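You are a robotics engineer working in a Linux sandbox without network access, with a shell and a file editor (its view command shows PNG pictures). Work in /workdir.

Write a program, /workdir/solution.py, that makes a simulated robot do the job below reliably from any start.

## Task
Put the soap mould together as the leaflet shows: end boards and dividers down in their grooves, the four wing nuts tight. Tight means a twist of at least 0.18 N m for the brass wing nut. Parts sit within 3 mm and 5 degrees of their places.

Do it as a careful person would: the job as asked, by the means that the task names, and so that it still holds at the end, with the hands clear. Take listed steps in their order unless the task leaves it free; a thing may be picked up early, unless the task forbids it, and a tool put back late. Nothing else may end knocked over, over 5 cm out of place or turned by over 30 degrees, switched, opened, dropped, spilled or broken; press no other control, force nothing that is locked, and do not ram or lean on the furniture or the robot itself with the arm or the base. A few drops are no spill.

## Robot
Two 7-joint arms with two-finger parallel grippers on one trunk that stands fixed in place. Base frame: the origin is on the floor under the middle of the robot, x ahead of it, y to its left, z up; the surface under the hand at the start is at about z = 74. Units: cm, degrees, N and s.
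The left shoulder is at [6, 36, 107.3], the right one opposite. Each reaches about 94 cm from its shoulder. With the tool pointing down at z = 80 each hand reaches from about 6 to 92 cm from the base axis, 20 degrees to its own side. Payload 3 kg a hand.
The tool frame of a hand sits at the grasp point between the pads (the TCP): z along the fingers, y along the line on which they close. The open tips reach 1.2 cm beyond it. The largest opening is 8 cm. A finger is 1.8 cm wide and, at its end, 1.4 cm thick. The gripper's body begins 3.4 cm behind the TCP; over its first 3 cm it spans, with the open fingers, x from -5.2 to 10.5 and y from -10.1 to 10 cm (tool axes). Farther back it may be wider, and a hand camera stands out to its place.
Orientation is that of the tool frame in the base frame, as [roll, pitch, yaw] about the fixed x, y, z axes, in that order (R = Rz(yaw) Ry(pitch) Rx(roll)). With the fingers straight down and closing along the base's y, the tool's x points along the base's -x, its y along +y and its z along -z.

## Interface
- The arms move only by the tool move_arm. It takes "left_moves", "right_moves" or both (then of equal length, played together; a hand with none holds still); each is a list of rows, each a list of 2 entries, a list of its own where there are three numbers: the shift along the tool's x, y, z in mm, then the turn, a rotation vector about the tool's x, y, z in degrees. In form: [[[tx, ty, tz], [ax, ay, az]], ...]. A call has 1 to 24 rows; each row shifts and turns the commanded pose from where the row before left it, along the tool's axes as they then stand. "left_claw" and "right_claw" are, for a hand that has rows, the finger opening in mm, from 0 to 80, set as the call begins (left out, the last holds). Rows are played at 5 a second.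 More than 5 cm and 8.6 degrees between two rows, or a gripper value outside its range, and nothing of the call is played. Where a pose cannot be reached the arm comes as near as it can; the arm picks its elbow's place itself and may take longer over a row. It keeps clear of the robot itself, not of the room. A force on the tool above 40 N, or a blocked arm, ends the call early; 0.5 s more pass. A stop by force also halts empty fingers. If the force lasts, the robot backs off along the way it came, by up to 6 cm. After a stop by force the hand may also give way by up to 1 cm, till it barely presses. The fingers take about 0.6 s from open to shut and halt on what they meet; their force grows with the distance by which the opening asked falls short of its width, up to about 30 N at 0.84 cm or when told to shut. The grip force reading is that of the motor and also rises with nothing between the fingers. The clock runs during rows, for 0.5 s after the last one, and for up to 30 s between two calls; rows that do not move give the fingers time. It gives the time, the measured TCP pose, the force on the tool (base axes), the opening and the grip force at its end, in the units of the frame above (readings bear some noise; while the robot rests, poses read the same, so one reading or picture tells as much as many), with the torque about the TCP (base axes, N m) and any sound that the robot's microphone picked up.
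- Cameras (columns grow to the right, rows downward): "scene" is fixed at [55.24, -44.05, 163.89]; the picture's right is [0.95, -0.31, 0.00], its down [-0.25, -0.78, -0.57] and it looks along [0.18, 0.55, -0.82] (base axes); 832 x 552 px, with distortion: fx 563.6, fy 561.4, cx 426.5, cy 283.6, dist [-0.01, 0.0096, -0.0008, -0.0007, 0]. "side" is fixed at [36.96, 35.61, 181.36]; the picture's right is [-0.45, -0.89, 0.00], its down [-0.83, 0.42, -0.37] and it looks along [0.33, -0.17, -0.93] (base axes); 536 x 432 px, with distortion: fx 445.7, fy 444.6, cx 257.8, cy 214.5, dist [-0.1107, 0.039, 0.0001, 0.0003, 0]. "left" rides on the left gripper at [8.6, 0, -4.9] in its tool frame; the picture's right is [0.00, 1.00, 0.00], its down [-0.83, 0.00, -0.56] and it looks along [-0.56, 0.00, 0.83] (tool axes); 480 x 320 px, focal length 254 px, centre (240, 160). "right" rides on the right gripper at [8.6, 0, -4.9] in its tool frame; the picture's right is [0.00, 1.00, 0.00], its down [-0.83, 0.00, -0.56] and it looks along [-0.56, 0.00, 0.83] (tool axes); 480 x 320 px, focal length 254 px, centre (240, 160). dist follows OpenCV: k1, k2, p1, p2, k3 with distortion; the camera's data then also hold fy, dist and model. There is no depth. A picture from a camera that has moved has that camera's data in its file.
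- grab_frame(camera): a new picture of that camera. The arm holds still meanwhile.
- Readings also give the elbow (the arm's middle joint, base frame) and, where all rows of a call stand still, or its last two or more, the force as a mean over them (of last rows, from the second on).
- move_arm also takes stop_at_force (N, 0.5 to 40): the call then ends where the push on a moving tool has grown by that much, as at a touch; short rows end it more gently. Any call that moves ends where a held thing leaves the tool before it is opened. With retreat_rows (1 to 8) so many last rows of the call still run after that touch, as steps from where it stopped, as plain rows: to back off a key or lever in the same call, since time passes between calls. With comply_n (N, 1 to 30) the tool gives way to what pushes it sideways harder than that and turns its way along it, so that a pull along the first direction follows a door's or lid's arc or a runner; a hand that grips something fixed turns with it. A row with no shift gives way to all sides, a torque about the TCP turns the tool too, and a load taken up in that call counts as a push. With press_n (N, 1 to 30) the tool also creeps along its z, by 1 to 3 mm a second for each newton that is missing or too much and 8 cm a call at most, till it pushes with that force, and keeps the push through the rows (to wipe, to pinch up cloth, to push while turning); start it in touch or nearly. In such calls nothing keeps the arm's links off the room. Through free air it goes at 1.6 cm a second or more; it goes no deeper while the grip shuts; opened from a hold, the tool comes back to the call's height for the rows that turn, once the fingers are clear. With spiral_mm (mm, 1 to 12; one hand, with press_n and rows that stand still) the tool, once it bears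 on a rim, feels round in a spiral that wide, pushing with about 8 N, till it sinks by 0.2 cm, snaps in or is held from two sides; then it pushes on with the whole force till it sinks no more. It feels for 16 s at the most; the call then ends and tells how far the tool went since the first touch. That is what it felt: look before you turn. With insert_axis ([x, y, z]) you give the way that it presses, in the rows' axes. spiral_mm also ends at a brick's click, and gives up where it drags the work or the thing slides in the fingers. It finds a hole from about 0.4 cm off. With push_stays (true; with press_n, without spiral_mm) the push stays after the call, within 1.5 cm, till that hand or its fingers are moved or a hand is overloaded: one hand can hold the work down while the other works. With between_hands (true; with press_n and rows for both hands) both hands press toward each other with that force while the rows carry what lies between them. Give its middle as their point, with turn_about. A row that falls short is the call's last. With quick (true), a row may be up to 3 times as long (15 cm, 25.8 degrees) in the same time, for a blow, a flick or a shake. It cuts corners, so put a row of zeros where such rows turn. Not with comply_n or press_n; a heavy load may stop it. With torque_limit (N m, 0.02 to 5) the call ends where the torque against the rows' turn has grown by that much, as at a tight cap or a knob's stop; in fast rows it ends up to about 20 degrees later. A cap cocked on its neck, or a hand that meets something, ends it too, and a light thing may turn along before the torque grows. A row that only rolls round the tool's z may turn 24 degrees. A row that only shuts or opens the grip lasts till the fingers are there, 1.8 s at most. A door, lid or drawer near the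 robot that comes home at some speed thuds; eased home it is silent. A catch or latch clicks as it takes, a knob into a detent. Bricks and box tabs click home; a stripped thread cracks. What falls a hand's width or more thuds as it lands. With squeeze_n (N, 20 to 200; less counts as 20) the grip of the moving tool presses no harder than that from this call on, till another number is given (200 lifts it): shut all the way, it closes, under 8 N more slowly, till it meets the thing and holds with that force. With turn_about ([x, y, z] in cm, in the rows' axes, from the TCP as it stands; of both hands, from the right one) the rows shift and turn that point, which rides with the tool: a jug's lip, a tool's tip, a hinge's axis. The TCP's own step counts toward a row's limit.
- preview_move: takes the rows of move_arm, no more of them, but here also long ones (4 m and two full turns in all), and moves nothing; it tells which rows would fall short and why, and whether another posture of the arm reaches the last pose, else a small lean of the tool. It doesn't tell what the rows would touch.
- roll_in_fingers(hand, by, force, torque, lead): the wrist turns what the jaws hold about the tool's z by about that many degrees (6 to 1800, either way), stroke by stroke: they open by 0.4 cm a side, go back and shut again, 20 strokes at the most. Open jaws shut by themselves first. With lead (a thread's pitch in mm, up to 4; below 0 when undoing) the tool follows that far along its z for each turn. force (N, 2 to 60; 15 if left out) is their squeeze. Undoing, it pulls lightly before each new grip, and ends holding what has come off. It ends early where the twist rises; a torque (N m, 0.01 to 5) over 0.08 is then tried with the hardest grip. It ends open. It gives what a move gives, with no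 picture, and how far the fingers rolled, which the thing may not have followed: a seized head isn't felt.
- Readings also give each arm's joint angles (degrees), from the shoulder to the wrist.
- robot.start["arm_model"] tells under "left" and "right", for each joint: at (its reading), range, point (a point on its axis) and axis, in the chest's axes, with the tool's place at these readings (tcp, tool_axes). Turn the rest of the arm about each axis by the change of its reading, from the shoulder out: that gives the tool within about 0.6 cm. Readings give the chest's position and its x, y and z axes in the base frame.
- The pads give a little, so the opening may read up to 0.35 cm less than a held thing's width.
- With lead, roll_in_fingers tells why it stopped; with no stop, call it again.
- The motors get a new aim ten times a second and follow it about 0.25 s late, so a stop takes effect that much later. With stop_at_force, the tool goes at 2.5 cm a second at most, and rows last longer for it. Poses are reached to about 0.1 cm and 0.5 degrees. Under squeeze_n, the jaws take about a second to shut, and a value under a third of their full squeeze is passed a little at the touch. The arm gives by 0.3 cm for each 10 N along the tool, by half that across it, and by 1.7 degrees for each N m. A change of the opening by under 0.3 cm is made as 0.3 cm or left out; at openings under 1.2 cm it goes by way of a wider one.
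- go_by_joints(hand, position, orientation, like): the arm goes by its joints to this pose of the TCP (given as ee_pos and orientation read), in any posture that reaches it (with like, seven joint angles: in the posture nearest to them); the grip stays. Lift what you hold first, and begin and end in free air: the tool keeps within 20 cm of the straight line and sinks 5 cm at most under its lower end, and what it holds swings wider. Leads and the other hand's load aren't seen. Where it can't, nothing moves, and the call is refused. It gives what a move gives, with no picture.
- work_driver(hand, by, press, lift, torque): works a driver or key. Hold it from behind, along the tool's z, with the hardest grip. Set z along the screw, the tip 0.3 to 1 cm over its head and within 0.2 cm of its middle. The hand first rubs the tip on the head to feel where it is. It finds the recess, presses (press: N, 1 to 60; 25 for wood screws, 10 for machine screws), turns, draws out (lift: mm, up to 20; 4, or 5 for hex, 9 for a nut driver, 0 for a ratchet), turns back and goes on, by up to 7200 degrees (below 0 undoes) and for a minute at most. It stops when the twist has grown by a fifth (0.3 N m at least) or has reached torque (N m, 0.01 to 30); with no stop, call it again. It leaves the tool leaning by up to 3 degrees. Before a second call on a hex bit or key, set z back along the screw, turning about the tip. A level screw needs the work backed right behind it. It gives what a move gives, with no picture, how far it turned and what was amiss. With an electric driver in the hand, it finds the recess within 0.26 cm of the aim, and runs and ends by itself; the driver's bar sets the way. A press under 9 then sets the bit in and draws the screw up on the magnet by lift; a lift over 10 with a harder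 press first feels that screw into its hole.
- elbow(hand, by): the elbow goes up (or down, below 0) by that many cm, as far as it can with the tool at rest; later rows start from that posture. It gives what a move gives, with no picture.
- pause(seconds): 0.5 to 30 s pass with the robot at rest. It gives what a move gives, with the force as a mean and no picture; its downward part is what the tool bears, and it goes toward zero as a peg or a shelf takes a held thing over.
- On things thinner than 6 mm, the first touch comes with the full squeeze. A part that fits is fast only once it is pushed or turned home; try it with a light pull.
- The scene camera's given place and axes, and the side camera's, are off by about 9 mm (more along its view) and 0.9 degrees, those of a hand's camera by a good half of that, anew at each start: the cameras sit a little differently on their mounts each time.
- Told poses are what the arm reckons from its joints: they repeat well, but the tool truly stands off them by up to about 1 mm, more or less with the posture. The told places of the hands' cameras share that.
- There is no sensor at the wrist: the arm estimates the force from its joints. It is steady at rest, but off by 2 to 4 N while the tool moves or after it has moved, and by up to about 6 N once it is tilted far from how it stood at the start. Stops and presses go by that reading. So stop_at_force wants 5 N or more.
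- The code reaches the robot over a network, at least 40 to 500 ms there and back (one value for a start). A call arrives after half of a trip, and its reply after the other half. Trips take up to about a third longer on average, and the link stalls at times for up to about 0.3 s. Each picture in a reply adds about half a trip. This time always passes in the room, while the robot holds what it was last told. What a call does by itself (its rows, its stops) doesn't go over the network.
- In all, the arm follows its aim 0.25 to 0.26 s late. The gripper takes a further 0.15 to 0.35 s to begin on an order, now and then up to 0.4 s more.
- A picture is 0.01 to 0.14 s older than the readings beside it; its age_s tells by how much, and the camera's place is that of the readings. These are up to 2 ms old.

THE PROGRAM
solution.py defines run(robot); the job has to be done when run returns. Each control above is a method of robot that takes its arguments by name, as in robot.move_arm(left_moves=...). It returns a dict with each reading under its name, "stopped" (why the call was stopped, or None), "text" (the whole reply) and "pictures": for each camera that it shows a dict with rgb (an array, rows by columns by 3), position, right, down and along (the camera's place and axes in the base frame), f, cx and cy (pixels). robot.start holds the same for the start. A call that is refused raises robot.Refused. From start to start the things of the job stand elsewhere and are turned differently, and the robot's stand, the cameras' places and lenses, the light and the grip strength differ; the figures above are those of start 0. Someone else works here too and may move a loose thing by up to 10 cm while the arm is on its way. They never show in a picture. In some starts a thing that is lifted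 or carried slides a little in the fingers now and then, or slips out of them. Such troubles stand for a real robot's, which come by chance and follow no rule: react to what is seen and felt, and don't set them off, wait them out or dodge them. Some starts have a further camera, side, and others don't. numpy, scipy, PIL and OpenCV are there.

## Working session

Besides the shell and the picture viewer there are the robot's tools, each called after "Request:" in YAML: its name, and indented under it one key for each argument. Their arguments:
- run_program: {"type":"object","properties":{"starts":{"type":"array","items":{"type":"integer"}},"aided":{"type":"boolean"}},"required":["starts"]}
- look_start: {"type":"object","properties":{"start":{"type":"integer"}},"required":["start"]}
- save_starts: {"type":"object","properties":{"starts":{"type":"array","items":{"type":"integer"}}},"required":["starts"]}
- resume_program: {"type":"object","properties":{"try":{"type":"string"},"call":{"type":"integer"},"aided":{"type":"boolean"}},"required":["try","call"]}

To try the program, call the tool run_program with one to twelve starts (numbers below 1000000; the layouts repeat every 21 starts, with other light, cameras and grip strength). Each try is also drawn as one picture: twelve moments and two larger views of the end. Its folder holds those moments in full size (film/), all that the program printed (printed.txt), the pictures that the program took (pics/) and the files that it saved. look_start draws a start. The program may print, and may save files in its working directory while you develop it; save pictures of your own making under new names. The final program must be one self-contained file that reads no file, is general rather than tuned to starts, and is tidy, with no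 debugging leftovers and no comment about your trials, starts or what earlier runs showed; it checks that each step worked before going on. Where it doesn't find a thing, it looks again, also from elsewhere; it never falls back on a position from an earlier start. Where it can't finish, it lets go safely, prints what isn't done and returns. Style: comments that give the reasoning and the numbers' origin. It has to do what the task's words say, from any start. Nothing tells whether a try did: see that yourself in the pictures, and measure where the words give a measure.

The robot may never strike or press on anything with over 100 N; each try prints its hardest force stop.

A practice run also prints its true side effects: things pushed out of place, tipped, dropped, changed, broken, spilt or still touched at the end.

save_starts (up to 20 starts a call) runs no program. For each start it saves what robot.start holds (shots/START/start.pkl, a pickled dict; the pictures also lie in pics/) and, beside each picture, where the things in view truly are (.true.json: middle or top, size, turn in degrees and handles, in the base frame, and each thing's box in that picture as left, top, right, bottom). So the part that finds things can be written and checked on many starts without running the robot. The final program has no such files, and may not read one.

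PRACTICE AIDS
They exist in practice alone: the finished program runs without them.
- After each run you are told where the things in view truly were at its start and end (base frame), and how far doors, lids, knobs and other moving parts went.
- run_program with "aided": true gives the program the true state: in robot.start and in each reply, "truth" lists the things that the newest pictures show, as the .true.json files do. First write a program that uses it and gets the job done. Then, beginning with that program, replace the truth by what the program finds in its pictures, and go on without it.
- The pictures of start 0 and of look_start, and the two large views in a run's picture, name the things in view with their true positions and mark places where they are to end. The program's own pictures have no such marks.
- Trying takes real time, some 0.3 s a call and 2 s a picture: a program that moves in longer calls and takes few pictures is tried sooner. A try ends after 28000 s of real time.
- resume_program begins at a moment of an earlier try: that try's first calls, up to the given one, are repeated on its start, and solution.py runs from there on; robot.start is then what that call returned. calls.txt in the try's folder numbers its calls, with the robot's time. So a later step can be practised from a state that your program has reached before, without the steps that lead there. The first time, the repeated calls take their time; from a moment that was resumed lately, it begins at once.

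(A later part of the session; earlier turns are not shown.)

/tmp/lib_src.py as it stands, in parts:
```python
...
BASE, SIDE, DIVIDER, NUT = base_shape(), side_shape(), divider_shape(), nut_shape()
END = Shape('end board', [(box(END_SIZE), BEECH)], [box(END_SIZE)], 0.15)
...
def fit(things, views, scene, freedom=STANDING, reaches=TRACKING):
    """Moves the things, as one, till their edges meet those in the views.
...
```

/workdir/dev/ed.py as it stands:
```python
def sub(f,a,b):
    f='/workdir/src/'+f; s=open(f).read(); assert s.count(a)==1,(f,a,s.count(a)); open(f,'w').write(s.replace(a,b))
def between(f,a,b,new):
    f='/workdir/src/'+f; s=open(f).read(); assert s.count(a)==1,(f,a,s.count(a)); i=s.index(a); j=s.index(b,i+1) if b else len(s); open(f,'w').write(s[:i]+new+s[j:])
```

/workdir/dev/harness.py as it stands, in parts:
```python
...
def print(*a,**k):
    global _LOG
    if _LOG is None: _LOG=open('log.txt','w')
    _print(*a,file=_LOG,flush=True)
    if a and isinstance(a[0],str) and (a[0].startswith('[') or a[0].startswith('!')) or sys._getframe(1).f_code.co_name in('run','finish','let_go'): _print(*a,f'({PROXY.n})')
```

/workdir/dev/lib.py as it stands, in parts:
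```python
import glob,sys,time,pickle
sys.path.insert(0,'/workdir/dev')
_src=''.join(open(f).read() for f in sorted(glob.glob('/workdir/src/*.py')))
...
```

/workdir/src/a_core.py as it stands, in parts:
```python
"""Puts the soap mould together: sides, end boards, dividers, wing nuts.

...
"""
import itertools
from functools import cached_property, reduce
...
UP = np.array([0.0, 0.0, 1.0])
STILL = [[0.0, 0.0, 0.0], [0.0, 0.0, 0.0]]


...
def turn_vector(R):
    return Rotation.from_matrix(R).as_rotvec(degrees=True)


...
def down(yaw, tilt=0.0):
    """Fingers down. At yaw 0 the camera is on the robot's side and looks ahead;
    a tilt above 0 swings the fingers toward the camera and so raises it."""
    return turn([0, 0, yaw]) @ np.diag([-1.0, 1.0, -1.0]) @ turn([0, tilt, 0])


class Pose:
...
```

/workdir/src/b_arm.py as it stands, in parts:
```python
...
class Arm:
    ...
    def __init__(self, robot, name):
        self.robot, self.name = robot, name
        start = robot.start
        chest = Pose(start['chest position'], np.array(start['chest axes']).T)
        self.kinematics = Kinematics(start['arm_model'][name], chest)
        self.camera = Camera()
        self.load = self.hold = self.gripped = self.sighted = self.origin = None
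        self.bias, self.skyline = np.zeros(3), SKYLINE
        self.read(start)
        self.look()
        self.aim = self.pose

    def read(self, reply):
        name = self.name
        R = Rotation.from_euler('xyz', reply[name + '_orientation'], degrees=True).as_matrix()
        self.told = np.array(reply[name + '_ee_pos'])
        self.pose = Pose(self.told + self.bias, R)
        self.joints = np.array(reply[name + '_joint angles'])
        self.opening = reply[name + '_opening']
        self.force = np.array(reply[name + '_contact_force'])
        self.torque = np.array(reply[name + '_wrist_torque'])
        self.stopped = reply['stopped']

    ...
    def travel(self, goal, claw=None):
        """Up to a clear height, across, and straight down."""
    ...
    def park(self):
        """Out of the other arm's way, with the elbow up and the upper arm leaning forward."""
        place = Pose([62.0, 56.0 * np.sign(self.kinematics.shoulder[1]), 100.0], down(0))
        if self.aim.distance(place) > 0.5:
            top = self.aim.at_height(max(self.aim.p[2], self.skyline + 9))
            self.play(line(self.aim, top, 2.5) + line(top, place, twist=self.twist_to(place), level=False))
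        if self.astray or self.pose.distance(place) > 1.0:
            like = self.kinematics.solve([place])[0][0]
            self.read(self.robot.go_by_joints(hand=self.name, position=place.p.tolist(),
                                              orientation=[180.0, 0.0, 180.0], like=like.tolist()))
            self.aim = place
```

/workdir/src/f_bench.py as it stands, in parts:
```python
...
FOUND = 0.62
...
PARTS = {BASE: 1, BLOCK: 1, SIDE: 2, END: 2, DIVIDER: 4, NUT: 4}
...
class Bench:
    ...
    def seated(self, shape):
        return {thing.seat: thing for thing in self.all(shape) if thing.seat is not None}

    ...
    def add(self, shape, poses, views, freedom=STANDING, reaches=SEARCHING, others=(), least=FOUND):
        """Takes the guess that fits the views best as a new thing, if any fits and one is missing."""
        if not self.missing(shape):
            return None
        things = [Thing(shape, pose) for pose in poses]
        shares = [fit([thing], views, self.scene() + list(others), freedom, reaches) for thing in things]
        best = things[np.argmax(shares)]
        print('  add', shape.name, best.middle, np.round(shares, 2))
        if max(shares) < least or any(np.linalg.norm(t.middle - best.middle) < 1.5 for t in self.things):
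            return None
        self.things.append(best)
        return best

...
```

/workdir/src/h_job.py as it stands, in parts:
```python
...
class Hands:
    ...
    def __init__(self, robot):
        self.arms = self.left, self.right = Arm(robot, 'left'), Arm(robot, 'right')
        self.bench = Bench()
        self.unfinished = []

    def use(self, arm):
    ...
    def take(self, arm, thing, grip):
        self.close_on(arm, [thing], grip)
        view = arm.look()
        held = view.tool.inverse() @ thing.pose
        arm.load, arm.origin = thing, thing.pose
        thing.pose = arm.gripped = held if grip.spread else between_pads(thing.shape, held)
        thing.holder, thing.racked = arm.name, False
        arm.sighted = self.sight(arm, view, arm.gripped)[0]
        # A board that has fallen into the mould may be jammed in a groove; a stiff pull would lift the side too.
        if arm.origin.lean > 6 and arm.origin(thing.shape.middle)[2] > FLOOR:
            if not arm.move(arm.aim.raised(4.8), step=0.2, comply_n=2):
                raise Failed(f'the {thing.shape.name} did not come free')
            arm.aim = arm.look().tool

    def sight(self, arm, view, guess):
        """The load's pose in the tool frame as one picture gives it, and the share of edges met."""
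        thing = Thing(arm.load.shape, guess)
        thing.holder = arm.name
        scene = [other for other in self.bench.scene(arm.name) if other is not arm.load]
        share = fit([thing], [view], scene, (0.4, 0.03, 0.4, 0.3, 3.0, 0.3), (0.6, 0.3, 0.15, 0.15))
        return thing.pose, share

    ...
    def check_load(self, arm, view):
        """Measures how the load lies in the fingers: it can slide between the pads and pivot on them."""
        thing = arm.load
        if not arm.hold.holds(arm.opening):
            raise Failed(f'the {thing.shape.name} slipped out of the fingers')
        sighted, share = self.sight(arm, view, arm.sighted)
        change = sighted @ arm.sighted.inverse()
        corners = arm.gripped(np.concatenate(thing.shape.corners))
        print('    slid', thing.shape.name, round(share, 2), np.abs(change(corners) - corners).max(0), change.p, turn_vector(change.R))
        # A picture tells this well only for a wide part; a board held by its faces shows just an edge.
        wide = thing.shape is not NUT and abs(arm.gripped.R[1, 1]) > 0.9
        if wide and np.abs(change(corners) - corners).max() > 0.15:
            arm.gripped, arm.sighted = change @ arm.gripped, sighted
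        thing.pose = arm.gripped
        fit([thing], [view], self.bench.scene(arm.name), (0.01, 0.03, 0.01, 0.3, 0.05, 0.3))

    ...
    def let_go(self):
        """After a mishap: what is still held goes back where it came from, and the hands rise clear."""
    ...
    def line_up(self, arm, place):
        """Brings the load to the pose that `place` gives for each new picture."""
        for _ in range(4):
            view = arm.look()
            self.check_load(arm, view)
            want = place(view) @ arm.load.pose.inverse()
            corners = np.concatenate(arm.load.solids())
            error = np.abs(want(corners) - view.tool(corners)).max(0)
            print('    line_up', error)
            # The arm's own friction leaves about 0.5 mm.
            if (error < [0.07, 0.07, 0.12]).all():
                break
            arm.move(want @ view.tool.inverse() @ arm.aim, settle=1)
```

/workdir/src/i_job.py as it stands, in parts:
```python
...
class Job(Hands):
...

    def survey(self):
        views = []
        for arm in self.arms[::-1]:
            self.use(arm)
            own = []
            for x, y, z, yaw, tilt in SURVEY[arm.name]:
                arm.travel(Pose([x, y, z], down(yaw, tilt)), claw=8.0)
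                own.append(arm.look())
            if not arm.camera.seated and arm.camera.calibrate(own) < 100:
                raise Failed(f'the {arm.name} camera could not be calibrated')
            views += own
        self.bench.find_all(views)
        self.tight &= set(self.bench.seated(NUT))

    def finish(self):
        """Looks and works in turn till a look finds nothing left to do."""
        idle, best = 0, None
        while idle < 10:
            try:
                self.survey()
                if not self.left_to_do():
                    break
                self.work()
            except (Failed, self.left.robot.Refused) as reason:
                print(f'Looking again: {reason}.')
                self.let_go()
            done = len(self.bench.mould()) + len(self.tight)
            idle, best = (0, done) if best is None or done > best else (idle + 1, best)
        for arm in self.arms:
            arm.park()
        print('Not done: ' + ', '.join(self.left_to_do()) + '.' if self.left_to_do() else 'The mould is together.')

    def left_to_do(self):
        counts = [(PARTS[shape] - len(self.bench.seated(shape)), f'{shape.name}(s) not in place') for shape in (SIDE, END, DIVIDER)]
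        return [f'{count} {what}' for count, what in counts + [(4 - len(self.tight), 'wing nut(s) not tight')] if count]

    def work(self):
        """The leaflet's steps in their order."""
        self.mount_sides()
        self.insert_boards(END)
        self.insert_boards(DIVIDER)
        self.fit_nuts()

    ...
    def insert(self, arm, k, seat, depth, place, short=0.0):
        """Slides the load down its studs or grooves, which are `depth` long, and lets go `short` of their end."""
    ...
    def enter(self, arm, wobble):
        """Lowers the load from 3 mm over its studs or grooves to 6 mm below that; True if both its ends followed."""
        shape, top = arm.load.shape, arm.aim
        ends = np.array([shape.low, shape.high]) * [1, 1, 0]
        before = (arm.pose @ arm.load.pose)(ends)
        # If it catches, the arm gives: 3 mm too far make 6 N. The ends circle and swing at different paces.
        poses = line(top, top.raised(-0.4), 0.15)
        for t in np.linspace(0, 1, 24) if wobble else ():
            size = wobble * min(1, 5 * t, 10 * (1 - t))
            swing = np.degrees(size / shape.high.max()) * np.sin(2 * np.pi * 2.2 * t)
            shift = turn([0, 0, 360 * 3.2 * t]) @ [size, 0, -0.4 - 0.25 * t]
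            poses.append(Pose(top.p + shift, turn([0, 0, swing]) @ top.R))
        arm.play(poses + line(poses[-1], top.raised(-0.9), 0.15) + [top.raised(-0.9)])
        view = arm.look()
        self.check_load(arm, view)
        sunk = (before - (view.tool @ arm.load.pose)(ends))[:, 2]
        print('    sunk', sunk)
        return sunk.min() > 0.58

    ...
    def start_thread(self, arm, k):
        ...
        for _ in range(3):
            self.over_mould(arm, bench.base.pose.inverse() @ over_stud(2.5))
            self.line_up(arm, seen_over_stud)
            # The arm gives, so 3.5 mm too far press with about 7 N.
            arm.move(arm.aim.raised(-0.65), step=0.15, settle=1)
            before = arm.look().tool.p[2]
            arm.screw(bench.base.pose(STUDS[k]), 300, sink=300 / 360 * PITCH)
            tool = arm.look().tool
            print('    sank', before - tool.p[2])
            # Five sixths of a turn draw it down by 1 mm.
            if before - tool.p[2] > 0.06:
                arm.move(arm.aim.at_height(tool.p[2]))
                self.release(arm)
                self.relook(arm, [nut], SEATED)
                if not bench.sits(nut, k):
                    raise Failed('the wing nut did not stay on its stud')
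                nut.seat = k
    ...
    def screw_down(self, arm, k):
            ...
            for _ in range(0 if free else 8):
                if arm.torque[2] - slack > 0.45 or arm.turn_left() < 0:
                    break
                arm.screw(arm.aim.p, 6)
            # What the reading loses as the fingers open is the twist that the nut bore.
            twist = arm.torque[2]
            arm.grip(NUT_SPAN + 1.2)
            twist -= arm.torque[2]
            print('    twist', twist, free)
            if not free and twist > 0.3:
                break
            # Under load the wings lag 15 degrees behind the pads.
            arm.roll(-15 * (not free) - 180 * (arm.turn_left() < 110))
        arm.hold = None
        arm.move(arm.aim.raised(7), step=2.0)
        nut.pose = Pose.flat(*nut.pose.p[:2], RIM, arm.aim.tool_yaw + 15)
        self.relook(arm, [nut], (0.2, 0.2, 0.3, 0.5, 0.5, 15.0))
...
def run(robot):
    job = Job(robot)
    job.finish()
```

View /workdir/runs/048_start83/film.png

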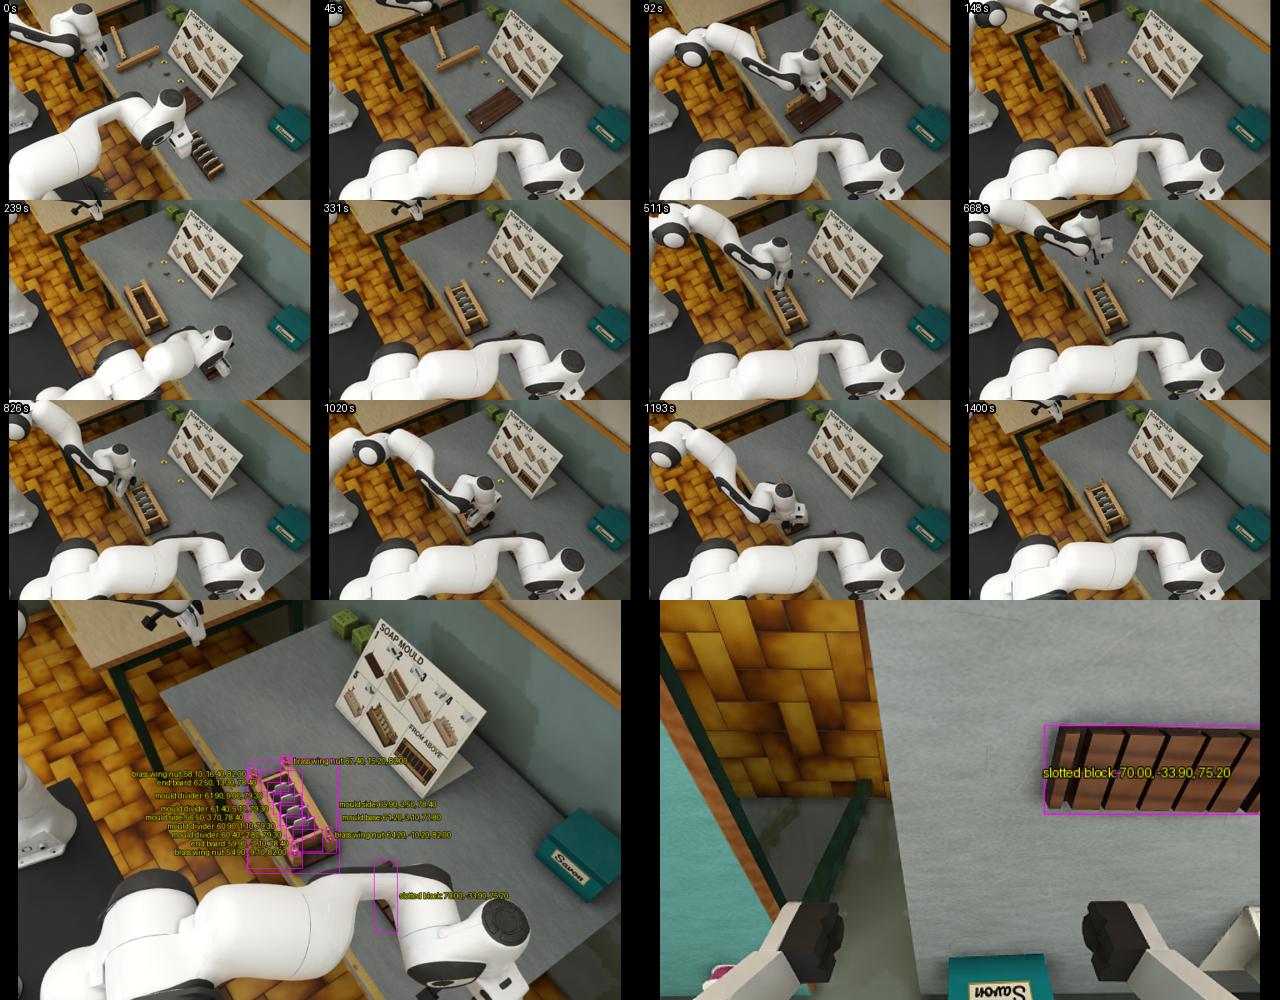

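```bash
cd /workdir && cp -r src /tmp/src_before_cleanup && python3 - <<'E'
import sys,re; sys.path.insert(0,'/workdir/dev')
from ed import *
between('a_core.py','"""Puts the soap','import itertools','''"""Puts the soap mould together in the leaflet's order: sides, end boards, dividers, wing nuts.

The hand cameras survey the table, and models of the parts are fitted to the pictures' edges.
The loose base is slid to where the hands reach their work on it. The wing nuts lie on their
sides, so each is stood up first. After any mishap the hands let go and the table is surveyed anew.

Lengths are in cm and angles in degrees, in the robot's base frame.
"""
import contextlib
''')
sub('a_core.py','STILL = [[0.0, 0.0, 0.0], [0.0, 0.0, 0.0]]\n','')
sub('b_arm.py',"        self.force = np.array(reply[name + '_contact_force'])\n","        self.force = np.array(reply[name + '_contact_force'])  # DEV\n")
sub('b_arm.py','''            self.read(self.robot.go_by_joints(hand=self.name, position=place.p.tolist(),
                                              orientation=[180.0, 0.0, 180.0], like=like.tolist()))
            self.aim = place
''','''            # If that is refused, the arm has to do with the posture that it has.
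            with contextlib.suppress(self.robot.Refused):
                self.read(self.robot.go_by_joints(hand=self.name, position=place.p.tolist(),
                                                  orientation=[180.0, 0.0, 180.0], like=like.tolist()))
                self.aim = place
''')
sub('b_arm.py',"self.load = self.hold = self.gripped = self.sighted = self.origin = None\n","""self.load = self.hold = None  # the thing in the fingers, and the grip on it
        self.origin = None  # where the load was taken from
        self.gripped = self.sighted = None  # its pose in the tool frame as reckoned, and as a picture gave it then
""")
for f,t in [('f_bench.py',"np.round(shares, 2))\n        if max(shares) < least"),('f_bench.py',"np.round(shares, 2))\n            if max(shares) > FOUND")]:
    sub(f,t,t.replace('2))\n','2))  # DEV\n'))
sub('h_job.py',"print('    line_up', error)","print('    line_up', error)  # DEV")
sub('h_job.py',"thing.shape.name, round(share, 2), np.abs(change(corners) - corners).max(0), change.p, turn_vector(change.R))","thing.shape.name, np.abs(change(corners) - corners).max(0), change.p, turn_vector(change.R))  # DEV")
sub('h_job.py','sighted, share = self.sight(arm, view, arm.sighted)','sighted = self.sight(arm, view, arm.sighted)')
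sub('h_job.py','self.sight(arm, view, arm.gripped)[0]','self.sight(arm, view, arm.gripped)')
sub('h_job.py','''as one picture gives it, and the share of edges met."""''','''as one picture gives it; it is free to slide and pivot on the pads."""''')
sub('h_job.py','''        share = fit([thing], [view], scene, (0.4, 0.03, 0.4, 0.3, 3.0, 0.3), (0.6, 0.3, 0.15, 0.15))
        return thing.pose, share''','''        fit([thing], [view], scene, (0.4, 0.03, 0.4, 0.3, 3.0, 0.3), (0.6, 0.3, 0.15, 0.15))
        return thing.pose''')
sub('h_job.py','"""Measures how the load lies in the fingers: it can slide between the pads and pivot on them."""','"""Makes sure that the load is still there, and measures how it lies in the fingers."""')
sub('h_job.py','        self.unfinished = []\n','        self.unfinished = []  # the grips, as (arm, pose), that did not end with the thing set down\n')
sub('i_job.py',"print('    sunk', sunk)","print('    sunk', sunk)  # DEV")
sub('i_job.py',"print('    sank', before - tool.p[2])","print('    sank', before - tool.p[2])  # DEV")
sub('i_job.py',"print('    twist', twist, free)","print('    twist', twist, free)  # DEV")
sub('i_job.py','''    def survey(self):
        views = []''','''    def survey(self, aside):
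        """Finds all parts from the views of both hands, taken that much farther to the left."""
        views = []''')
sub('i_job.py','arm.travel(Pose([x, y, z], down(yaw, tilt)), claw=8.0)','arm.travel(Pose([x, y + aside, z], down(yaw, tilt)), claw=8.0)')
between('i_job.py','    def finish(self):','    def work(self):','''    def finish(self):
        """Looks and works in turn, till a look finds nothing left to do or ten rounds bring no gain."""
        idle, best = 0, 0
        while idle < 10:
            try:
                # What was missed may show from elsewhere.
                self.survey((0, 5, -5)[idle % 3])
                if not self.left_to_do():
                    break
                self.work()
            except (Failed, self.left.robot.Refused) as reason:
                print(f'Looking again: {reason}.')
                self.let_go()
            done = sum(thing.seat is not None for thing in self.bench.things) + len(self.tight)
            idle, best = (0, done) if done > best else (idle + 1, best)
        for arm in self.arms:
            arm.park()
        print(f'Not done: {self.left_to_do()}.' if self.left_to_do() else 'The mould is together.')

    def left_to_do(self):
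        counts = {f'{shape.name}(s) not in place': PARTS[shape] - len(self.bench.seated(shape))
                  for shape in (SIDE, END, DIVIDER)}
        counts['wing nut(s) not tight'] = PARTS[NUT] - len(self.tight)
        return ', '.join(f'{count} {what}' for what, count in counts.items() if count)

''')
sub('i_job.py','''    job = Job(robot)
    job.finish()''','''    Job(robot).finish()''')
E
cat src/*.py | grep -v '# DEV$' > /tmp/final.py; python3 - <<'E'
import ast,re,collections
s=open('/tmp/final.py').read(); t=ast.parse(s)
words=collections.Counter(re.findall(r'[A-Za-z_]\w*',s))
names=set()
for n in ast.walk(t):
    if isinstance(n,(ast.FunctionDef,ast.ClassDef)): names.add(n.name)
    if isinstance(n,ast.Name) and isinstance(n.ctx,ast.Store): names.add(n.id)
    if isinstance(n,ast.Attribute) and isinstance(n.ctx,ast.Store): names.add(n.attr)
    if isinstance(n,ast.alias): names.add(n.name)
print('once:',[n for n in names if words[n]<2])
for f in ast.walk(t):
    if isinstance(f,ast.FunctionDef):
        loads={n.id for n in ast.walk(f) if isinstance(n,ast.Name) and isinstance(n.ctx,ast.Load)}
        st={n.id for n in ast.walk(f) if isinstance(n,ast.Name) and isinstance(n.ctx,ast.Store)}|{a.arg for a in f.args.args}
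        u=st-loads-{'_','self'}
        if u: print(f.name,u)
E
grep -n '.\{121,\}' src/*.py | grep -v '# DEV$' | sed 's/^src.//'
```

```text
once: ['__call__', '__matmul__', 'numpy']
d_shapes.py:33:    return np.array([np.insert(np.array(ring, float), axis, level, 1) for ring, level in ((outline, low), (upper, high))])
d_shapes.py:92:    outline = [(-half, 0), (half, 0), (half, height), (tab, height), (tab, top), (-tab, top), (-tab, height), (-half, height)]
e_find.py:87:    points = patch(shape.low * [0, 1, 1] - [0, 0.6, 0.6], [0, shape.high[1] * 2 + 1.2, 0], [0, 0, shape.high[2] + 1.2], 0.9)
e_find.py:96:    p = corner + cell * np.transpose(np.unravel_index(rng.choice(votes.size, 20000, p=weight / weight.sum()), votes.shape))
e_find.py:111:        if len(poses) < count and scores[k].max() > 0.15 and all(cdist(outline, other).min(1).max() > 1.2 for other in taken):
e_find.py:161:    is_peak = (slope == ndimage.maximum_filter1d(slope, 3, axis=1)) & (slope > (0.025 if shaded else 0.08 * size[:, None]))
f_bench.py:219:        grooves = {shape: {k: [board_seat(k)] for k in range(6) if framed and BOARDS[k] is shape} for shape in (DIVIDER, END)}
f_bench.py:227:            for pose in self.places(views, 'beech top', TABLE + SIDE_SIZE[2], SIDE, standing, np.arange(0, 180, 1.5), 4):
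f_bench.py:238:            return (self.inside(points) > 0) & (self.backdrop[tuple(np.moveaxis(self.fine.cells(points), -1, 0))] < TABLE + 0.1)
g_plan.py:116:        grips = [Grip(side_seat(k) @ grip.pose, grip.width, 0.4) for k in self.bench.seated(SIDE) for grip in top_grips(SIDE)[:2]]
g_plan.py:139:                path = ndimage.uniform_filter1d(np.pad(states[usable][nodes[::-1]], [(1, 1), (0, 0)], 'edge'), 3, axis=0)
h_job.py:51:            other.skyline = max([SKYLINE] + [solid[:, 2].max() for thing in self.bench.scene() for solid in thing.solids()])
h_job.py:75:            if failures(grip, arm) < 2 and self.can_come_down(arm, relief, [thing.pose @ grip.pose], grip.opening, strained)[0]:
i_job.py:35:    return Grip(nut.inverse() @ skimming(nut([0, 0, 1.0]), down(nut.yaw + yaw, tilt)), 2.0, 1.3 if yaw % 180 else 0.85, spread=1.9)
i_job.py:163:                points = np.r_[pose(hand_points(grip.opening)), arm.kinematics.forearm(arm.kinematics.solve([pose])[0])[0]]
i_job.py:179:                if self.can_come_down(arm, relief, [standing(*state) @ grip.pose for state in states[::4]], grip.opening).all():
i_job.py:197:            place = np.clip(middle + turn([0, 0, bearing + swing]) @ [-4, 0, 0], [self.bench.front + 7, -40, 0], [70, 40, 0])
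i_job.py:228:            side, k = min(pairs, key=lambda pair: (lean(pair), self.left.kinematics.radius(bench.base.pose(side_seat(pair[1]).p))))
i_job.py:241:        grips = [Grip(grip.pose.shifted([x, 0, 0]), grip.width) for grip in top_grips(SIDE) for x in (0, 6, -6, 11, -11)]
i_job.py:247:                    if self.can_come_down(arm, relief, [side.pose.shifted(by) @ grip.pose for by in way[::5]], grip.opening).all():
i_job.py:275:            grips, short = sorted((grip for grip in fallen_grips(boards[0]) if grip.lean < 65), key=lambda grip: grip.lean), 3.2
i_job.py:283:            self.insert(arm, k, seat, SIDE_SIZE[2], lambda view: self.between_grooves(arm, view, k) @ Pose(R=seat.R), short)
i_job.py:368:        able = (relief.at(relief.room, xy) > 5) & (bench.inside(xy) > 7) & (radius > 52) & (radius < 75) & (distance > 6)
i_job.py:400:            grip = (nut.pose.inverse() @ Pose(nut.middle, turn([0, 0, swing])) @ nut.pose.shifted(-nut.middle)) @ turning.pose
i_job.py:425:            ready = [(arm, nut, grip) for arm in self.arms for nut in nuts if nut.pose.lean < 20 for grip in top_grips(NUT)[:2]
```

```bash
cd /workdir && wc -l src/*.py && grep -n '.\{121,\}' src/*.py | grep -v '# DEV$'; cat dev/build.sh; cat dev/x2.py
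```

```text
   217 src/a_core.py
   160 src/b_arm.py
   189 src/c_view.py
   161 src/d_shapes.py
   212 src/e_find.py
   258 src/f_bench.py
   176 src/g_plan.py
   237 src/h_job.py
   524 src/i_job.py
  2134 total
src/d_shapes.py:33:    return np.array([np.insert(np.array(ring, float), axis, level, 1) for ring, level in ((outline, low), (upper, high))])
src/d_shapes.py:92:    outline = [(-half, 0), (half, 0), (half, height), (tab, height), (tab, top), (-tab, top), (-tab, height), (-half, height)]
src/e_find.py:87:    points = patch(shape.low * [0, 1, 1] - [0, 0.6, 0.6], [0, shape.high[1] * 2 + 1.2, 0], [0, 0, shape.high[2] + 1.2], 0.9)
src/e_find.py:96:    p = corner + cell * np.transpose(np.unravel_index(rng.choice(votes.size, 20000, p=weight / weight.sum()), votes.shape))
src/e_find.py:111:        if len(poses) < count and scores[k].max() > 0.15 and all(cdist(outline, other).min(1).max() > 1.2 for other in taken):
src/e_find.py:161:    is_peak = (slope == ndimage.maximum_filter1d(slope, 3, axis=1)) & (slope > (0.025 if shaded else 0.08 * size[:, None]))
src/f_bench.py:219:        grooves = {shape: {k: [board_seat(k)] for k in range(6) if framed and BOARDS[k] is shape} for shape in (DIVIDER, END)}
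src/f_bench.py:227:            for pose in self.places(views, 'beech top', TABLE + SIDE_SIZE[2], SIDE, standing, np.arange(0, 180, 1.5), 4):
src/f_bench.py:238:            return (self.inside(points) > 0) & (self.backdrop[tuple(np.moveaxis(self.fine.cells(points), -1, 0))] < TABLE + 0.1)
src/g_plan.py:116:        grips = [Grip(side_seat(k) @ grip.pose, grip.width, 0.4) for k in self.bench.seated(SIDE) for grip in top_grips(SIDE)[:2]]
src/g_plan.py:139:                path = ndimage.uniform_filter1d(np.pad(states[usable][nodes[::-1]], [(1, 1), (0, 0)], 'edge'), 3, axis=0)
src/h_job.py:51:            other.skyline = max([SKYLINE] + [solid[:, 2].max() for thing in self.bench.scene() for solid in thing.solids()])
src/h_job.py:75:            if failures(grip, arm) < 2 and self.can_come_down(arm, relief, [thing.pose @ grip.pose], grip.opening, strained)[0]:
src/i_job.py:35:    return Grip(nut.inverse() @ skimming(nut([0, 0, 1.0]), down(nut.yaw + yaw, tilt)), 2.0, 1.3 if yaw % 180 else 0.85, spread=1.9)
src/i_job.py:163:                points = np.r_[pose(hand_points(grip.opening)), arm.kinematics.forearm(arm.kinematics.solve([pose])[0])[0]]
src/i_job.py:179:                if self.can_come_down(arm, relief, [standing(*state) @ grip.pose for state in states[::4]], grip.opening).all():
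src/i_job.py:197:            place = np.clip(middle + turn([0, 0, bearing + swing]) @ [-4, 0, 0], [self.bench.front + 7, -40, 0], [70, 40, 0])
src/i_job.py:228:            side, k = min(pairs, key=lambda pair: (lean(pair), self.left.kinematics.radius(bench.base.pose(side_seat(pair[1]).p))))
src/i_job.py:241:        grips = [Grip(grip.pose.shifted([x, 0, 0]), grip.width) for grip in top_grips(SIDE) for x in (0, 6, -6, 11, -11)]
src/i_job.py:247:                    if self.can_come_down(arm, relief, [side.pose.shifted(by) @ grip.pose for by in way[::5]], grip.opening).all():
src/i_job.py:275:            grips, short = sorted((grip for grip in fallen_grips(boards[0]) if grip.lean < 65), key=lambda grip: grip.lean), 3.2
src/i_job.py:283:            self.insert(arm, k, seat, SIDE_SIZE[2], lambda view: self.between_grooves(arm, view, k) @ Pose(R=seat.R), short)
src/i_job.py:368:        able = (relief.at(relief.room, xy) > 5) & (bench.inside(xy) > 7) & (radius > 52) & (radius < 75) & (distance > 6)
src/i_job.py:400:            grip = (nut.pose.inverse() @ Pose(nut.middle, turn([0, 0, swing])) @ nut.pose.shifted(-nut.middle)) @ turning.pose
src/i_job.py:425:            ready = [(arm, nut, grip) for arm in self.arms for nut in nuts if nut.pose.lean < 20 for grip in top_grips(NUT)[:2]
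#!/bin/bash
# build.sh main.py : dev build; prints go to log.txt in the run folder
cd /workdir; cat src/*.py dev/harness.py $1 > solution.py; python3 -m py_compile solution.py
def run(robot):
    job=begin(robot)
    try: job.finish()
    except Exception: print(traceback.format_exc()[-500:])
```

```bash
cd /workdir && cat src/a_core.py src/b_arm.py
```

```text
"""Puts the soap mould together in the leaflet's order: sides, end boards, dividers, wing nuts.

The hand cameras survey the table, and models of the parts are fitted to the pictures' edges.
The loose base is slid to where the hands reach their work on it. The wing nuts lie on their
sides, so each is stood up first. After any mishap the hands let go and the table is surveyed anew.

Lengths are in cm and angles in degrees, in the robot's base frame.
"""
import contextlib
import itertools
from functools import cached_property, reduce

import cv2
import numpy as np
from scipy import ndimage, sparse
from scipy.optimize import least_squares
from scipy.sparse.csgraph import dijkstra
from scipy.spatial import ConvexHull
from scipy.spatial.distance import cdist
from scipy.spatial.transform import Rotation

# ---------------------------------------------------------------- the parts
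# Sizes as measured in rectified close-ups. The mould's own x runs along it.
TABLE = 74.0
BASE_SIZE = (30.0, 13.2, 1.8)
STUD_X, STUD_Y, STUD_RADIUS, STUD_HEIGHT = 12.8, 4.7, 0.4, 7.7
SIDE_SIZE = (28.8, 2.4, 5.2)
HOLE_RADIUS = 0.45
GROOVE_X = (-10.3, -6.0, -2.0, 2.0, 6.0, 10.3)
GROOVE_WIDTH = (1.12, 0.52, 0.52, 0.52, 0.52, 1.12)
GROOVE_DEPTH = 0.5
BLOCK_SIZE = (24.0, 9.0, 2.4)
SLOT_X = (-10.0, -6.0, -2.0, 2.0, 6.0, 10.0)
SLOT_FLOOR = 0.8
END_SIZE = (1.0, 7.8, 5.2)
DIVIDER_SIZE = (0.4, 7.8, 5.2)
TAB_WIDTH, TAB_HEIGHT = 3.6, 1.8
FLOOR = TABLE + BASE_SIZE[2]
RIM = FLOOR + SIDE_SIZE[2]
STUD_TOP = TABLE + STUD_HEIGHT
# The nut's frame: origin in its bearing face, x along the wings, z up the thread.
WING_TIP = np.array([0.0, 0.0, 1.45])
NUT_SPAN = 3.8
# How it lies, on both wings, on its body and one wing, or upside down: its axis' lean, its roll, its middle's height.
NUT_RESTS = ((114.0, 0.0, 0.6), (95.0, 12.0, 0.68), (95.0, -12.0, 0.68), (180.0, 0.0, 1.0))
PITCH = 0.125

UP = np.array([0.0, 0.0, 1.0])


class Failed(Exception):
    """A step did not work; the message says which."""


# ---------------------------------------------------------------- geometry
def unit(v):
    return v / np.maximum(np.linalg.norm(v, axis=-1, keepdims=True), 1e-12)


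def wrap(angle, period=360.0):
    return (angle + period / 2) % period - period / 2


def turn(vector):
    return Rotation.from_rotvec(vector, degrees=True).as_matrix()


def turn_vector(R):
    return Rotation.from_matrix(R).as_rotvec(degrees=True)


def heading(v):
    return np.degrees(np.arctan2(v[..., 1], v[..., 0]))


def down(yaw, tilt=0.0):
    """Fingers down. At yaw 0 the camera is on the robot's side and looks ahead;
    a tilt above 0 swings the fingers toward the camera and so raises it."""
    return turn([0, 0, yaw]) @ np.diag([-1.0, 1.0, -1.0]) @ turn([0, tilt, 0])


class Pose:
    def __init__(self, p=(0.0, 0.0, 0.0), R=np.eye(3)):
        self.p, self.R = np.array(p, float), np.array(R, float)

    @staticmethod
    def flat(x, y, z, yaw):
        return Pose([x, y, z], turn([0, 0, yaw]))

    def __matmul__(self, other):
        return Pose(self.p + self.R @ other.p, self.R @ other.R)

    def __call__(self, points):
        return np.asarray(points, float) @ self.R.T + self.p

    def inverse(self):
        return Pose(-self.R.T @ self.p, self.R.T)

    def shifted(self, by):
        return Pose(self.p + by, self.R)

    def raised(self, by):
        return self.shifted(by * UP)

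    def at_height(self, z):
        return self.raised(z - self.p[2])

    @property
    def yaw(self):
        return heading(self.R[:, 0])

    @property
    def lean(self):
        return np.degrees(np.arccos(np.clip(self.R[2, 2], -1, 1)))

    @property
    def tool_lean(self):
        """The rotation vector that swings fingers pointing straight down to where these point."""
        axis = np.cross(-UP, self.R[:, 2])
        return unit(axis) * np.degrees(np.arctan2(np.linalg.norm(axis), -self.R[2, 2]))

    @property
    def tool_yaw(self):
        """The yaw of `down` that is left once the lean is taken out."""
        x, y = self.R[:, 0], self.R[:, 1]
        return np.degrees(np.arctan2(-x[1] - y[0], y[1] - x[0]))

    def distance(self, other):
        return np.linalg.norm(self.p - other.p)

    def near(self, other, distance, angle):
        return self.distance(other) < distance and np.linalg.norm(turn_vector(self.R.T @ other.R)) < angle


# The hand camera's nominal place in the tool frame; its columns are right, down, along.
MOUNT = Pose([8.6, 0.0, -4.9], [[0, -0.82688, -0.56238], [1, 0, 0], [0, -0.56238, 0.82688]])


# ---------------------------------------------------------------- kinematics
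class Kinematics:
    """The arm as robot.start describes it, to judge poses before going there."""

    # Upper arm and forearm add up to 71.9 cm; near that the arm steers poorly.
    EASY_REACH, UTMOST_REACH = 70.6, 71.6
    # So far from the shoulder the fingers still point straight down, with 1 cm in hand.
    UPRIGHT_REACH = 78.3

    def __init__(self, model, chest):
        self.at = np.array(model['at'])
        self.low, self.high = np.array(model['range']).T + [[6], [-6]]
        # The wrist stays unflipped.
        self.low[4], self.high[4] = -100, 100
        self.points = chest(model['point'])
        self.axes = unit(np.array(model['axis']) @ chest.R.T)
        self.tool = chest @ Pose(model['tcp'], np.array(model['tool_axes']).T)
        self.shoulder = self.points[0]
        # Which way the first and last joints turn the hand about the vertical; the arms are mirror images.
        self.swing, self.spin = np.sign(self.axes[[0, 6], 2])

    def wrist_angle(self, p, yaw):
        """The last joint's angle for fingers that point down with this yaw."""
        middle = (self.low[6] + self.high[6]) / 2
        return middle + wrap(self.spin * (yaw - heading(p[..., :2] - self.shoulder[:2])) - middle)

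    def radius(self, p):
        return np.linalg.norm(p[..., :2] - self.shoulder[:2], axis=-1)

    def reaches_upright(self, p, yaw):
        angle = self.wrist_angle(p, yaw)
        return (self.radius(p) < self.UPRIGHT_REACH) & (angle > self.low[6]) & (angle < self.high[6])

    def forward(self, q):
        R, t = np.tile(np.eye(3), (len(q), 1, 1)), np.zeros((len(q), 3))
        points, axes = [], []
        for point, axis, angle in zip(self.points, self.axes, (q - self.at).T):
            points.append(R @ point + t)
            axes.append(R @ axis)
            R = R @ turn(angle[:, None] * axis)
            t = points[-1] - R @ point
        return R @ self.tool.p + t, R @ self.tool.R, np.stack(points, 1), np.stack(axes, 1)

    def solve(self, poses):
        """Elbow-up joint angles for each pose and the wrist's distance from the shoulder, infinite out of range."""
        p, R = np.array([x.p for x in poses]), np.array([x.R for x in poses])
        q = np.tile([0.0, 40.0, 0.0, 95.0, 0.0, 45.0, 0.0], (len(p), 1))
        q[:, 0] = self.swing * heading(p - self.shoulder)
        q[:, 6] = upright = self.wrist_angle(p, np.array([x.tool_yaw for x in poses]))
        for _ in range(20):
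            tcp, axes_now, points, axes = self.forward(q)
            error = np.c_[p - tcp, 30 * np.radians(turn_vector(R @ axes_now.transpose(0, 2, 1)))]
            size = np.linalg.norm(error, axis=1)
            J = np.concatenate([np.cross(axes, tcp[:, None] - points), 30 * axes], 2)
            J[:, 2] = 0
            step = error * np.minimum(1, 15 / np.maximum(size, 1e-9))[:, None]
            dq = J @ np.linalg.solve(J.transpose(0, 2, 1) @ J + 2 * np.eye(6), step[..., None])
            q = q + np.degrees(dq[..., 0])
        stretch = np.linalg.norm(points[:, 4] - self.shoulder, axis=1)
        inside = ((q > self.low) & (q < self.high)).all(1) & (upright > self.low[6]) & (upright < self.high[6])
        return q, np.where((size < 0.1) & inside, stretch, np.inf)

    def within(self, q, stretch, strained=False):
        """Unless strained, the elbow and the wrist both keep a bend."""
        return stretch < self.UTMOST_REACH if strained else (stretch < self.EASY_REACH) & (q[:, 5] > 12)

    def reaches(self, pose):
        return self.within(*self.solve([pose]))[0]

    def forearm(self, q):
        """Points on the forearm's end, which lies beside the wrist toward the other arm and is 11 cm thick.

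        It swings down with the elbow's drift, so it counts the thicker the farther out.
        """
        _, _, points, axes = self.forward(q)
        back, inward = -self.swing * axes[:, 4], self.swing * axes[:, 5]
        local = np.array([[x, s, z] for s in (-6, -2, 2, 6, 10, 13) for along in (0, 5)
                          for x, z in circle(along, 0, 5.5 + 0.2 * max(s, 0))])
        return points[:, 4:5] + local @ np.stack([back, inward, np.cross(back, inward)], 1)


# ---------------------------------------------------------------- one arm
# The tallest thing in the work area is a divider in the mould.
SKYLINE = FLOOR + DIVIDER_SIZE[2] + TAB_HEIGHT


def line(start, goal, step=4.5, swing=8.0, twist=None, level=True):
    """Poses along a straight line; `twist` is the whole turn about the vertical.

    With `level` the hand's lean turns with it, so that what it holds stays upright.
    Without, the lean keeps its bearing, which is what keeps far poses within reach.
    """
    twist = wrap(goal.tool_yaw - start.tool_yaw) if twist is None else twist
    carry = twist if level else 0.0
    lean, last_lean = start.tool_lean, turn([0, 0, -carry]) @ goal.tool_lean
    angle = np.hypot(twist, np.linalg.norm(last_lean - lean)) + 0.3 * min(abs(twist), np.linalg.norm(last_lean - lean))
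    count = max(1, int(np.ceil(max(np.linalg.norm(goal.p - start.p) / step, angle / swing))))
    return [Pose(start.p + t * (goal.p - start.p),
                 turn(turn([0, 0, t * carry]) @ (lean + t * (last_lean - lean))) @ down(start.tool_yaw + t * twist))
            for t in np.arange(1, count + 1) / count]


class Arm:
    """Moves one hand. Rows are relative, so the commanded pose is kept here as `aim`."""

    def __init__(self, robot, name):
        self.robot, self.name = robot, name
        start = robot.start
        chest = Pose(start['chest position'], np.array(start['chest axes']).T)
        self.kinematics = Kinematics(start['arm_model'][name], chest)
        self.camera = Camera()
        self.load = self.hold = None  # the thing in the fingers, and the grip on it
        self.origin = None  # where the load was taken from
        self.gripped = self.sighted = None  # its pose in the tool frame as reckoned, and as a picture gave it then
        self.bias, self.skyline = np.zeros(3), SKYLINE
        self.read(start)
        self.look()
        self.aim = self.pose

    def read(self, reply):
        name = self.name
        R = Rotation.from_euler('xyz', reply[name + '_orientation'], degrees=True).as_matrix()
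        self.told = np.array(reply[name + '_ee_pos'])
        self.pose = Pose(self.told + self.bias, R)
        self.joints = np.array(reply[name + '_joint angles'])
        self.opening = reply[name + '_opening']
        self.force = np.array(reply[name + '_contact_force'])  # DEV
        self.torque = np.array(reply[name + '_wrist_torque'])
        self.stopped = reply['stopped']

    def look(self):
        """A picture. Its camera data give the tool's pose more finely than the readings do."""
        picture = self.robot.grab_frame(camera=self.name)['pictures'][self.name]
        view = View(picture, self.camera, self.opening)
        self.pose = view.tool
        self.bias += 0.3 * (view.tool.p - self.told - self.bias)
        return view

    def play(self, poses, claw=None, **options):
        """One row for each pose. Returns False if the robot ended the rows early."""
        if claw is not None:
            options[self.name + '_claw'] = 10.0 * claw
        for first in range(0, len(poses), 24):
            rows = []
            for pose in poses[first:first + 24]:
                step = self.aim.inverse() @ pose
                # The robot takes shifts in tenths of a mm; what is rounded off goes into the next row.
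                shift, angles = np.round(10 * step.p, 1), np.round(turn_vector(step.R), 2)
                rows.append([shift.tolist(), angles.tolist()])
                self.aim = self.aim @ Pose(shift / 10, turn(angles))
            self.read(self.robot.move_arm(**{self.name + '_moves': rows}, **options))
            if self.stopped:
                self.aim = self.pose
                return False
        return True

    def move(self, goal, step=4.5, swing=8.0, settle=0, **options):
        return self.play(line(self.aim, goal, step, swing) + [goal] * settle, **options)

    def roll(self, angle):
        """About the fingers' own axis, for which a row may be 24 degrees long."""
        count = int(abs(angle) / 23) + 1
        return self.play([self.aim @ Pose(R=turn([0, 0, angle * min(k + 1, count) / count])) for k in range(count + 1)])

    def first_yaw(self, p):
        """The yaw, over p, from which the wrist has its whole range left for tightening."""
        arm = self.kinematics
        return heading(p - arm.shoulder) + max(arm.spin * arm.low[6], arm.spin * arm.high[6]) - 4

    def turn_left(self):
        """How much farther the wrist can turn the tightening way."""
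        arm = self.kinematics
        return arm.spin * self.joints[6] - min(arm.spin * arm.low[6], arm.spin * arm.high[6])

    def screw(self, axis, angle, sink=0.0, **options):
        """Clockwise about the vertical through a point."""
        count = int(np.ceil(angle / 8))
        return self.play([Pose(axis - sink * t * UP, turn([0, 0, -angle * t])) @ self.aim.shifted(-axis)
                          for t in np.arange(1, count + 1) / count], **options)

    def twist_to(self, goal):
        """The turn about the vertical that gets there without passing the wrist's end stop."""
        arm = self.kinematics
        ends = [arm.spin * arm.wrist_angle(x.p, x.tool_yaw) + heading(x.p - arm.shoulder) for x in (self.aim, goal)]
        return ends[1] - ends[0]

    def clear_height(self, poses):
        """The TCP's height at which the hand and its load pass 1.3 cm over everything, turned as in these poses."""
        points = np.concatenate([hand_points(self.opening)] + (self.load.solids() if self.load else []))
        return self.skyline + 1.3 - min((points @ pose.R[2]).min() for pose in poses)

    def travel(self, goal, claw=None):
        """Up to a clear height, across, and straight down."""
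        # A board or side stays as it hangs, unless it is to be tipped.
        level = self.load and self.load.shape is not NUT and abs(self.aim.R[2, 2] - goal.R[2, 2]) < 0.03
        way = dict(twist=self.twist_to(goal), level=level)
        height = self.clear_height([self.aim] + line(self.aim, goal, **way))
        start, end = (x.at_height(max(x.p[2], height)) for x in (self.aim, goal))
        poses = line(self.aim, start, 2.5) if start.p[2] > self.aim.p[2] + 0.01 else []
        poses += line(start, end, **way)
        descent = line(end, goal, 2.5) if end.p[2] > goal.p[2] + 0.01 else []
        if np.linalg.norm(goal.tool_lean) < 18:
            self.play(poses + [end] + descent + descent[-1:], claw)
        elif self.play(poses + [end], claw):
            # Behind a leaning hand the forearm comes low, and lower still with a drooping elbow.
            if abs(self.joints[2]) > 8:
                self.read(self.robot.elbow(hand=self.name, by=10))
            self.play(descent + [goal])
        if not self.pose.near(goal, 1.5, 3.0):
            self.aim = self.pose
            raise Failed(f'the {self.name} arm did not get to {np.round(goal.p, 1)}: {self.stopped}')
        # After a stop `aim` is only as good as a reading, and a slight twist in it adds up over a long
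        # way. In free air the tool stands within 1.2 mm of its true aim, which tells that error.
        shift, angles = self.pose.p - self.aim.p, turn_vector(self.pose.R @ self.aim.R.T)
        if np.linalg.norm(shift) > 0.12:
            self.aim = Pose(self.pose.p, turn(0.5 * angles) @ self.aim.R)

    def grip(self, opening, rows=4):
        self.play([self.aim] * rows, claw=opening)
        return self.opening

    @property
    def astray(self):
        """Whether the elbow has drifted so far that a shoulder joint may come to its end."""
        return self.joints[1] < 0 or abs(self.joints[2]) > 40

    def park(self):
        """Out of the other arm's way, with the elbow up and the upper arm leaning forward."""
        place = Pose([62.0, 56.0 * np.sign(self.kinematics.shoulder[1]), 100.0], down(0))
        if self.aim.distance(place) > 0.5:
            top = self.aim.at_height(max(self.aim.p[2], self.skyline + 9))
            self.play(line(self.aim, top, 2.5) + line(top, place, twist=self.twist_to(place), level=False))
        if self.astray or self.pose.distance(place) > 1.0:
            like = self.kinematics.solve([place])[0][0]
            # If that is refused, the arm has to do with the posture that it has.
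            with contextlib.suppress(self.robot.Refused):
                self.read(self.robot.go_by_joints(hand=self.name, position=place.p.tolist(),
                                                  orientation=[180.0, 0.0, 180.0], like=like.tolist()))
                self.aim = place
```

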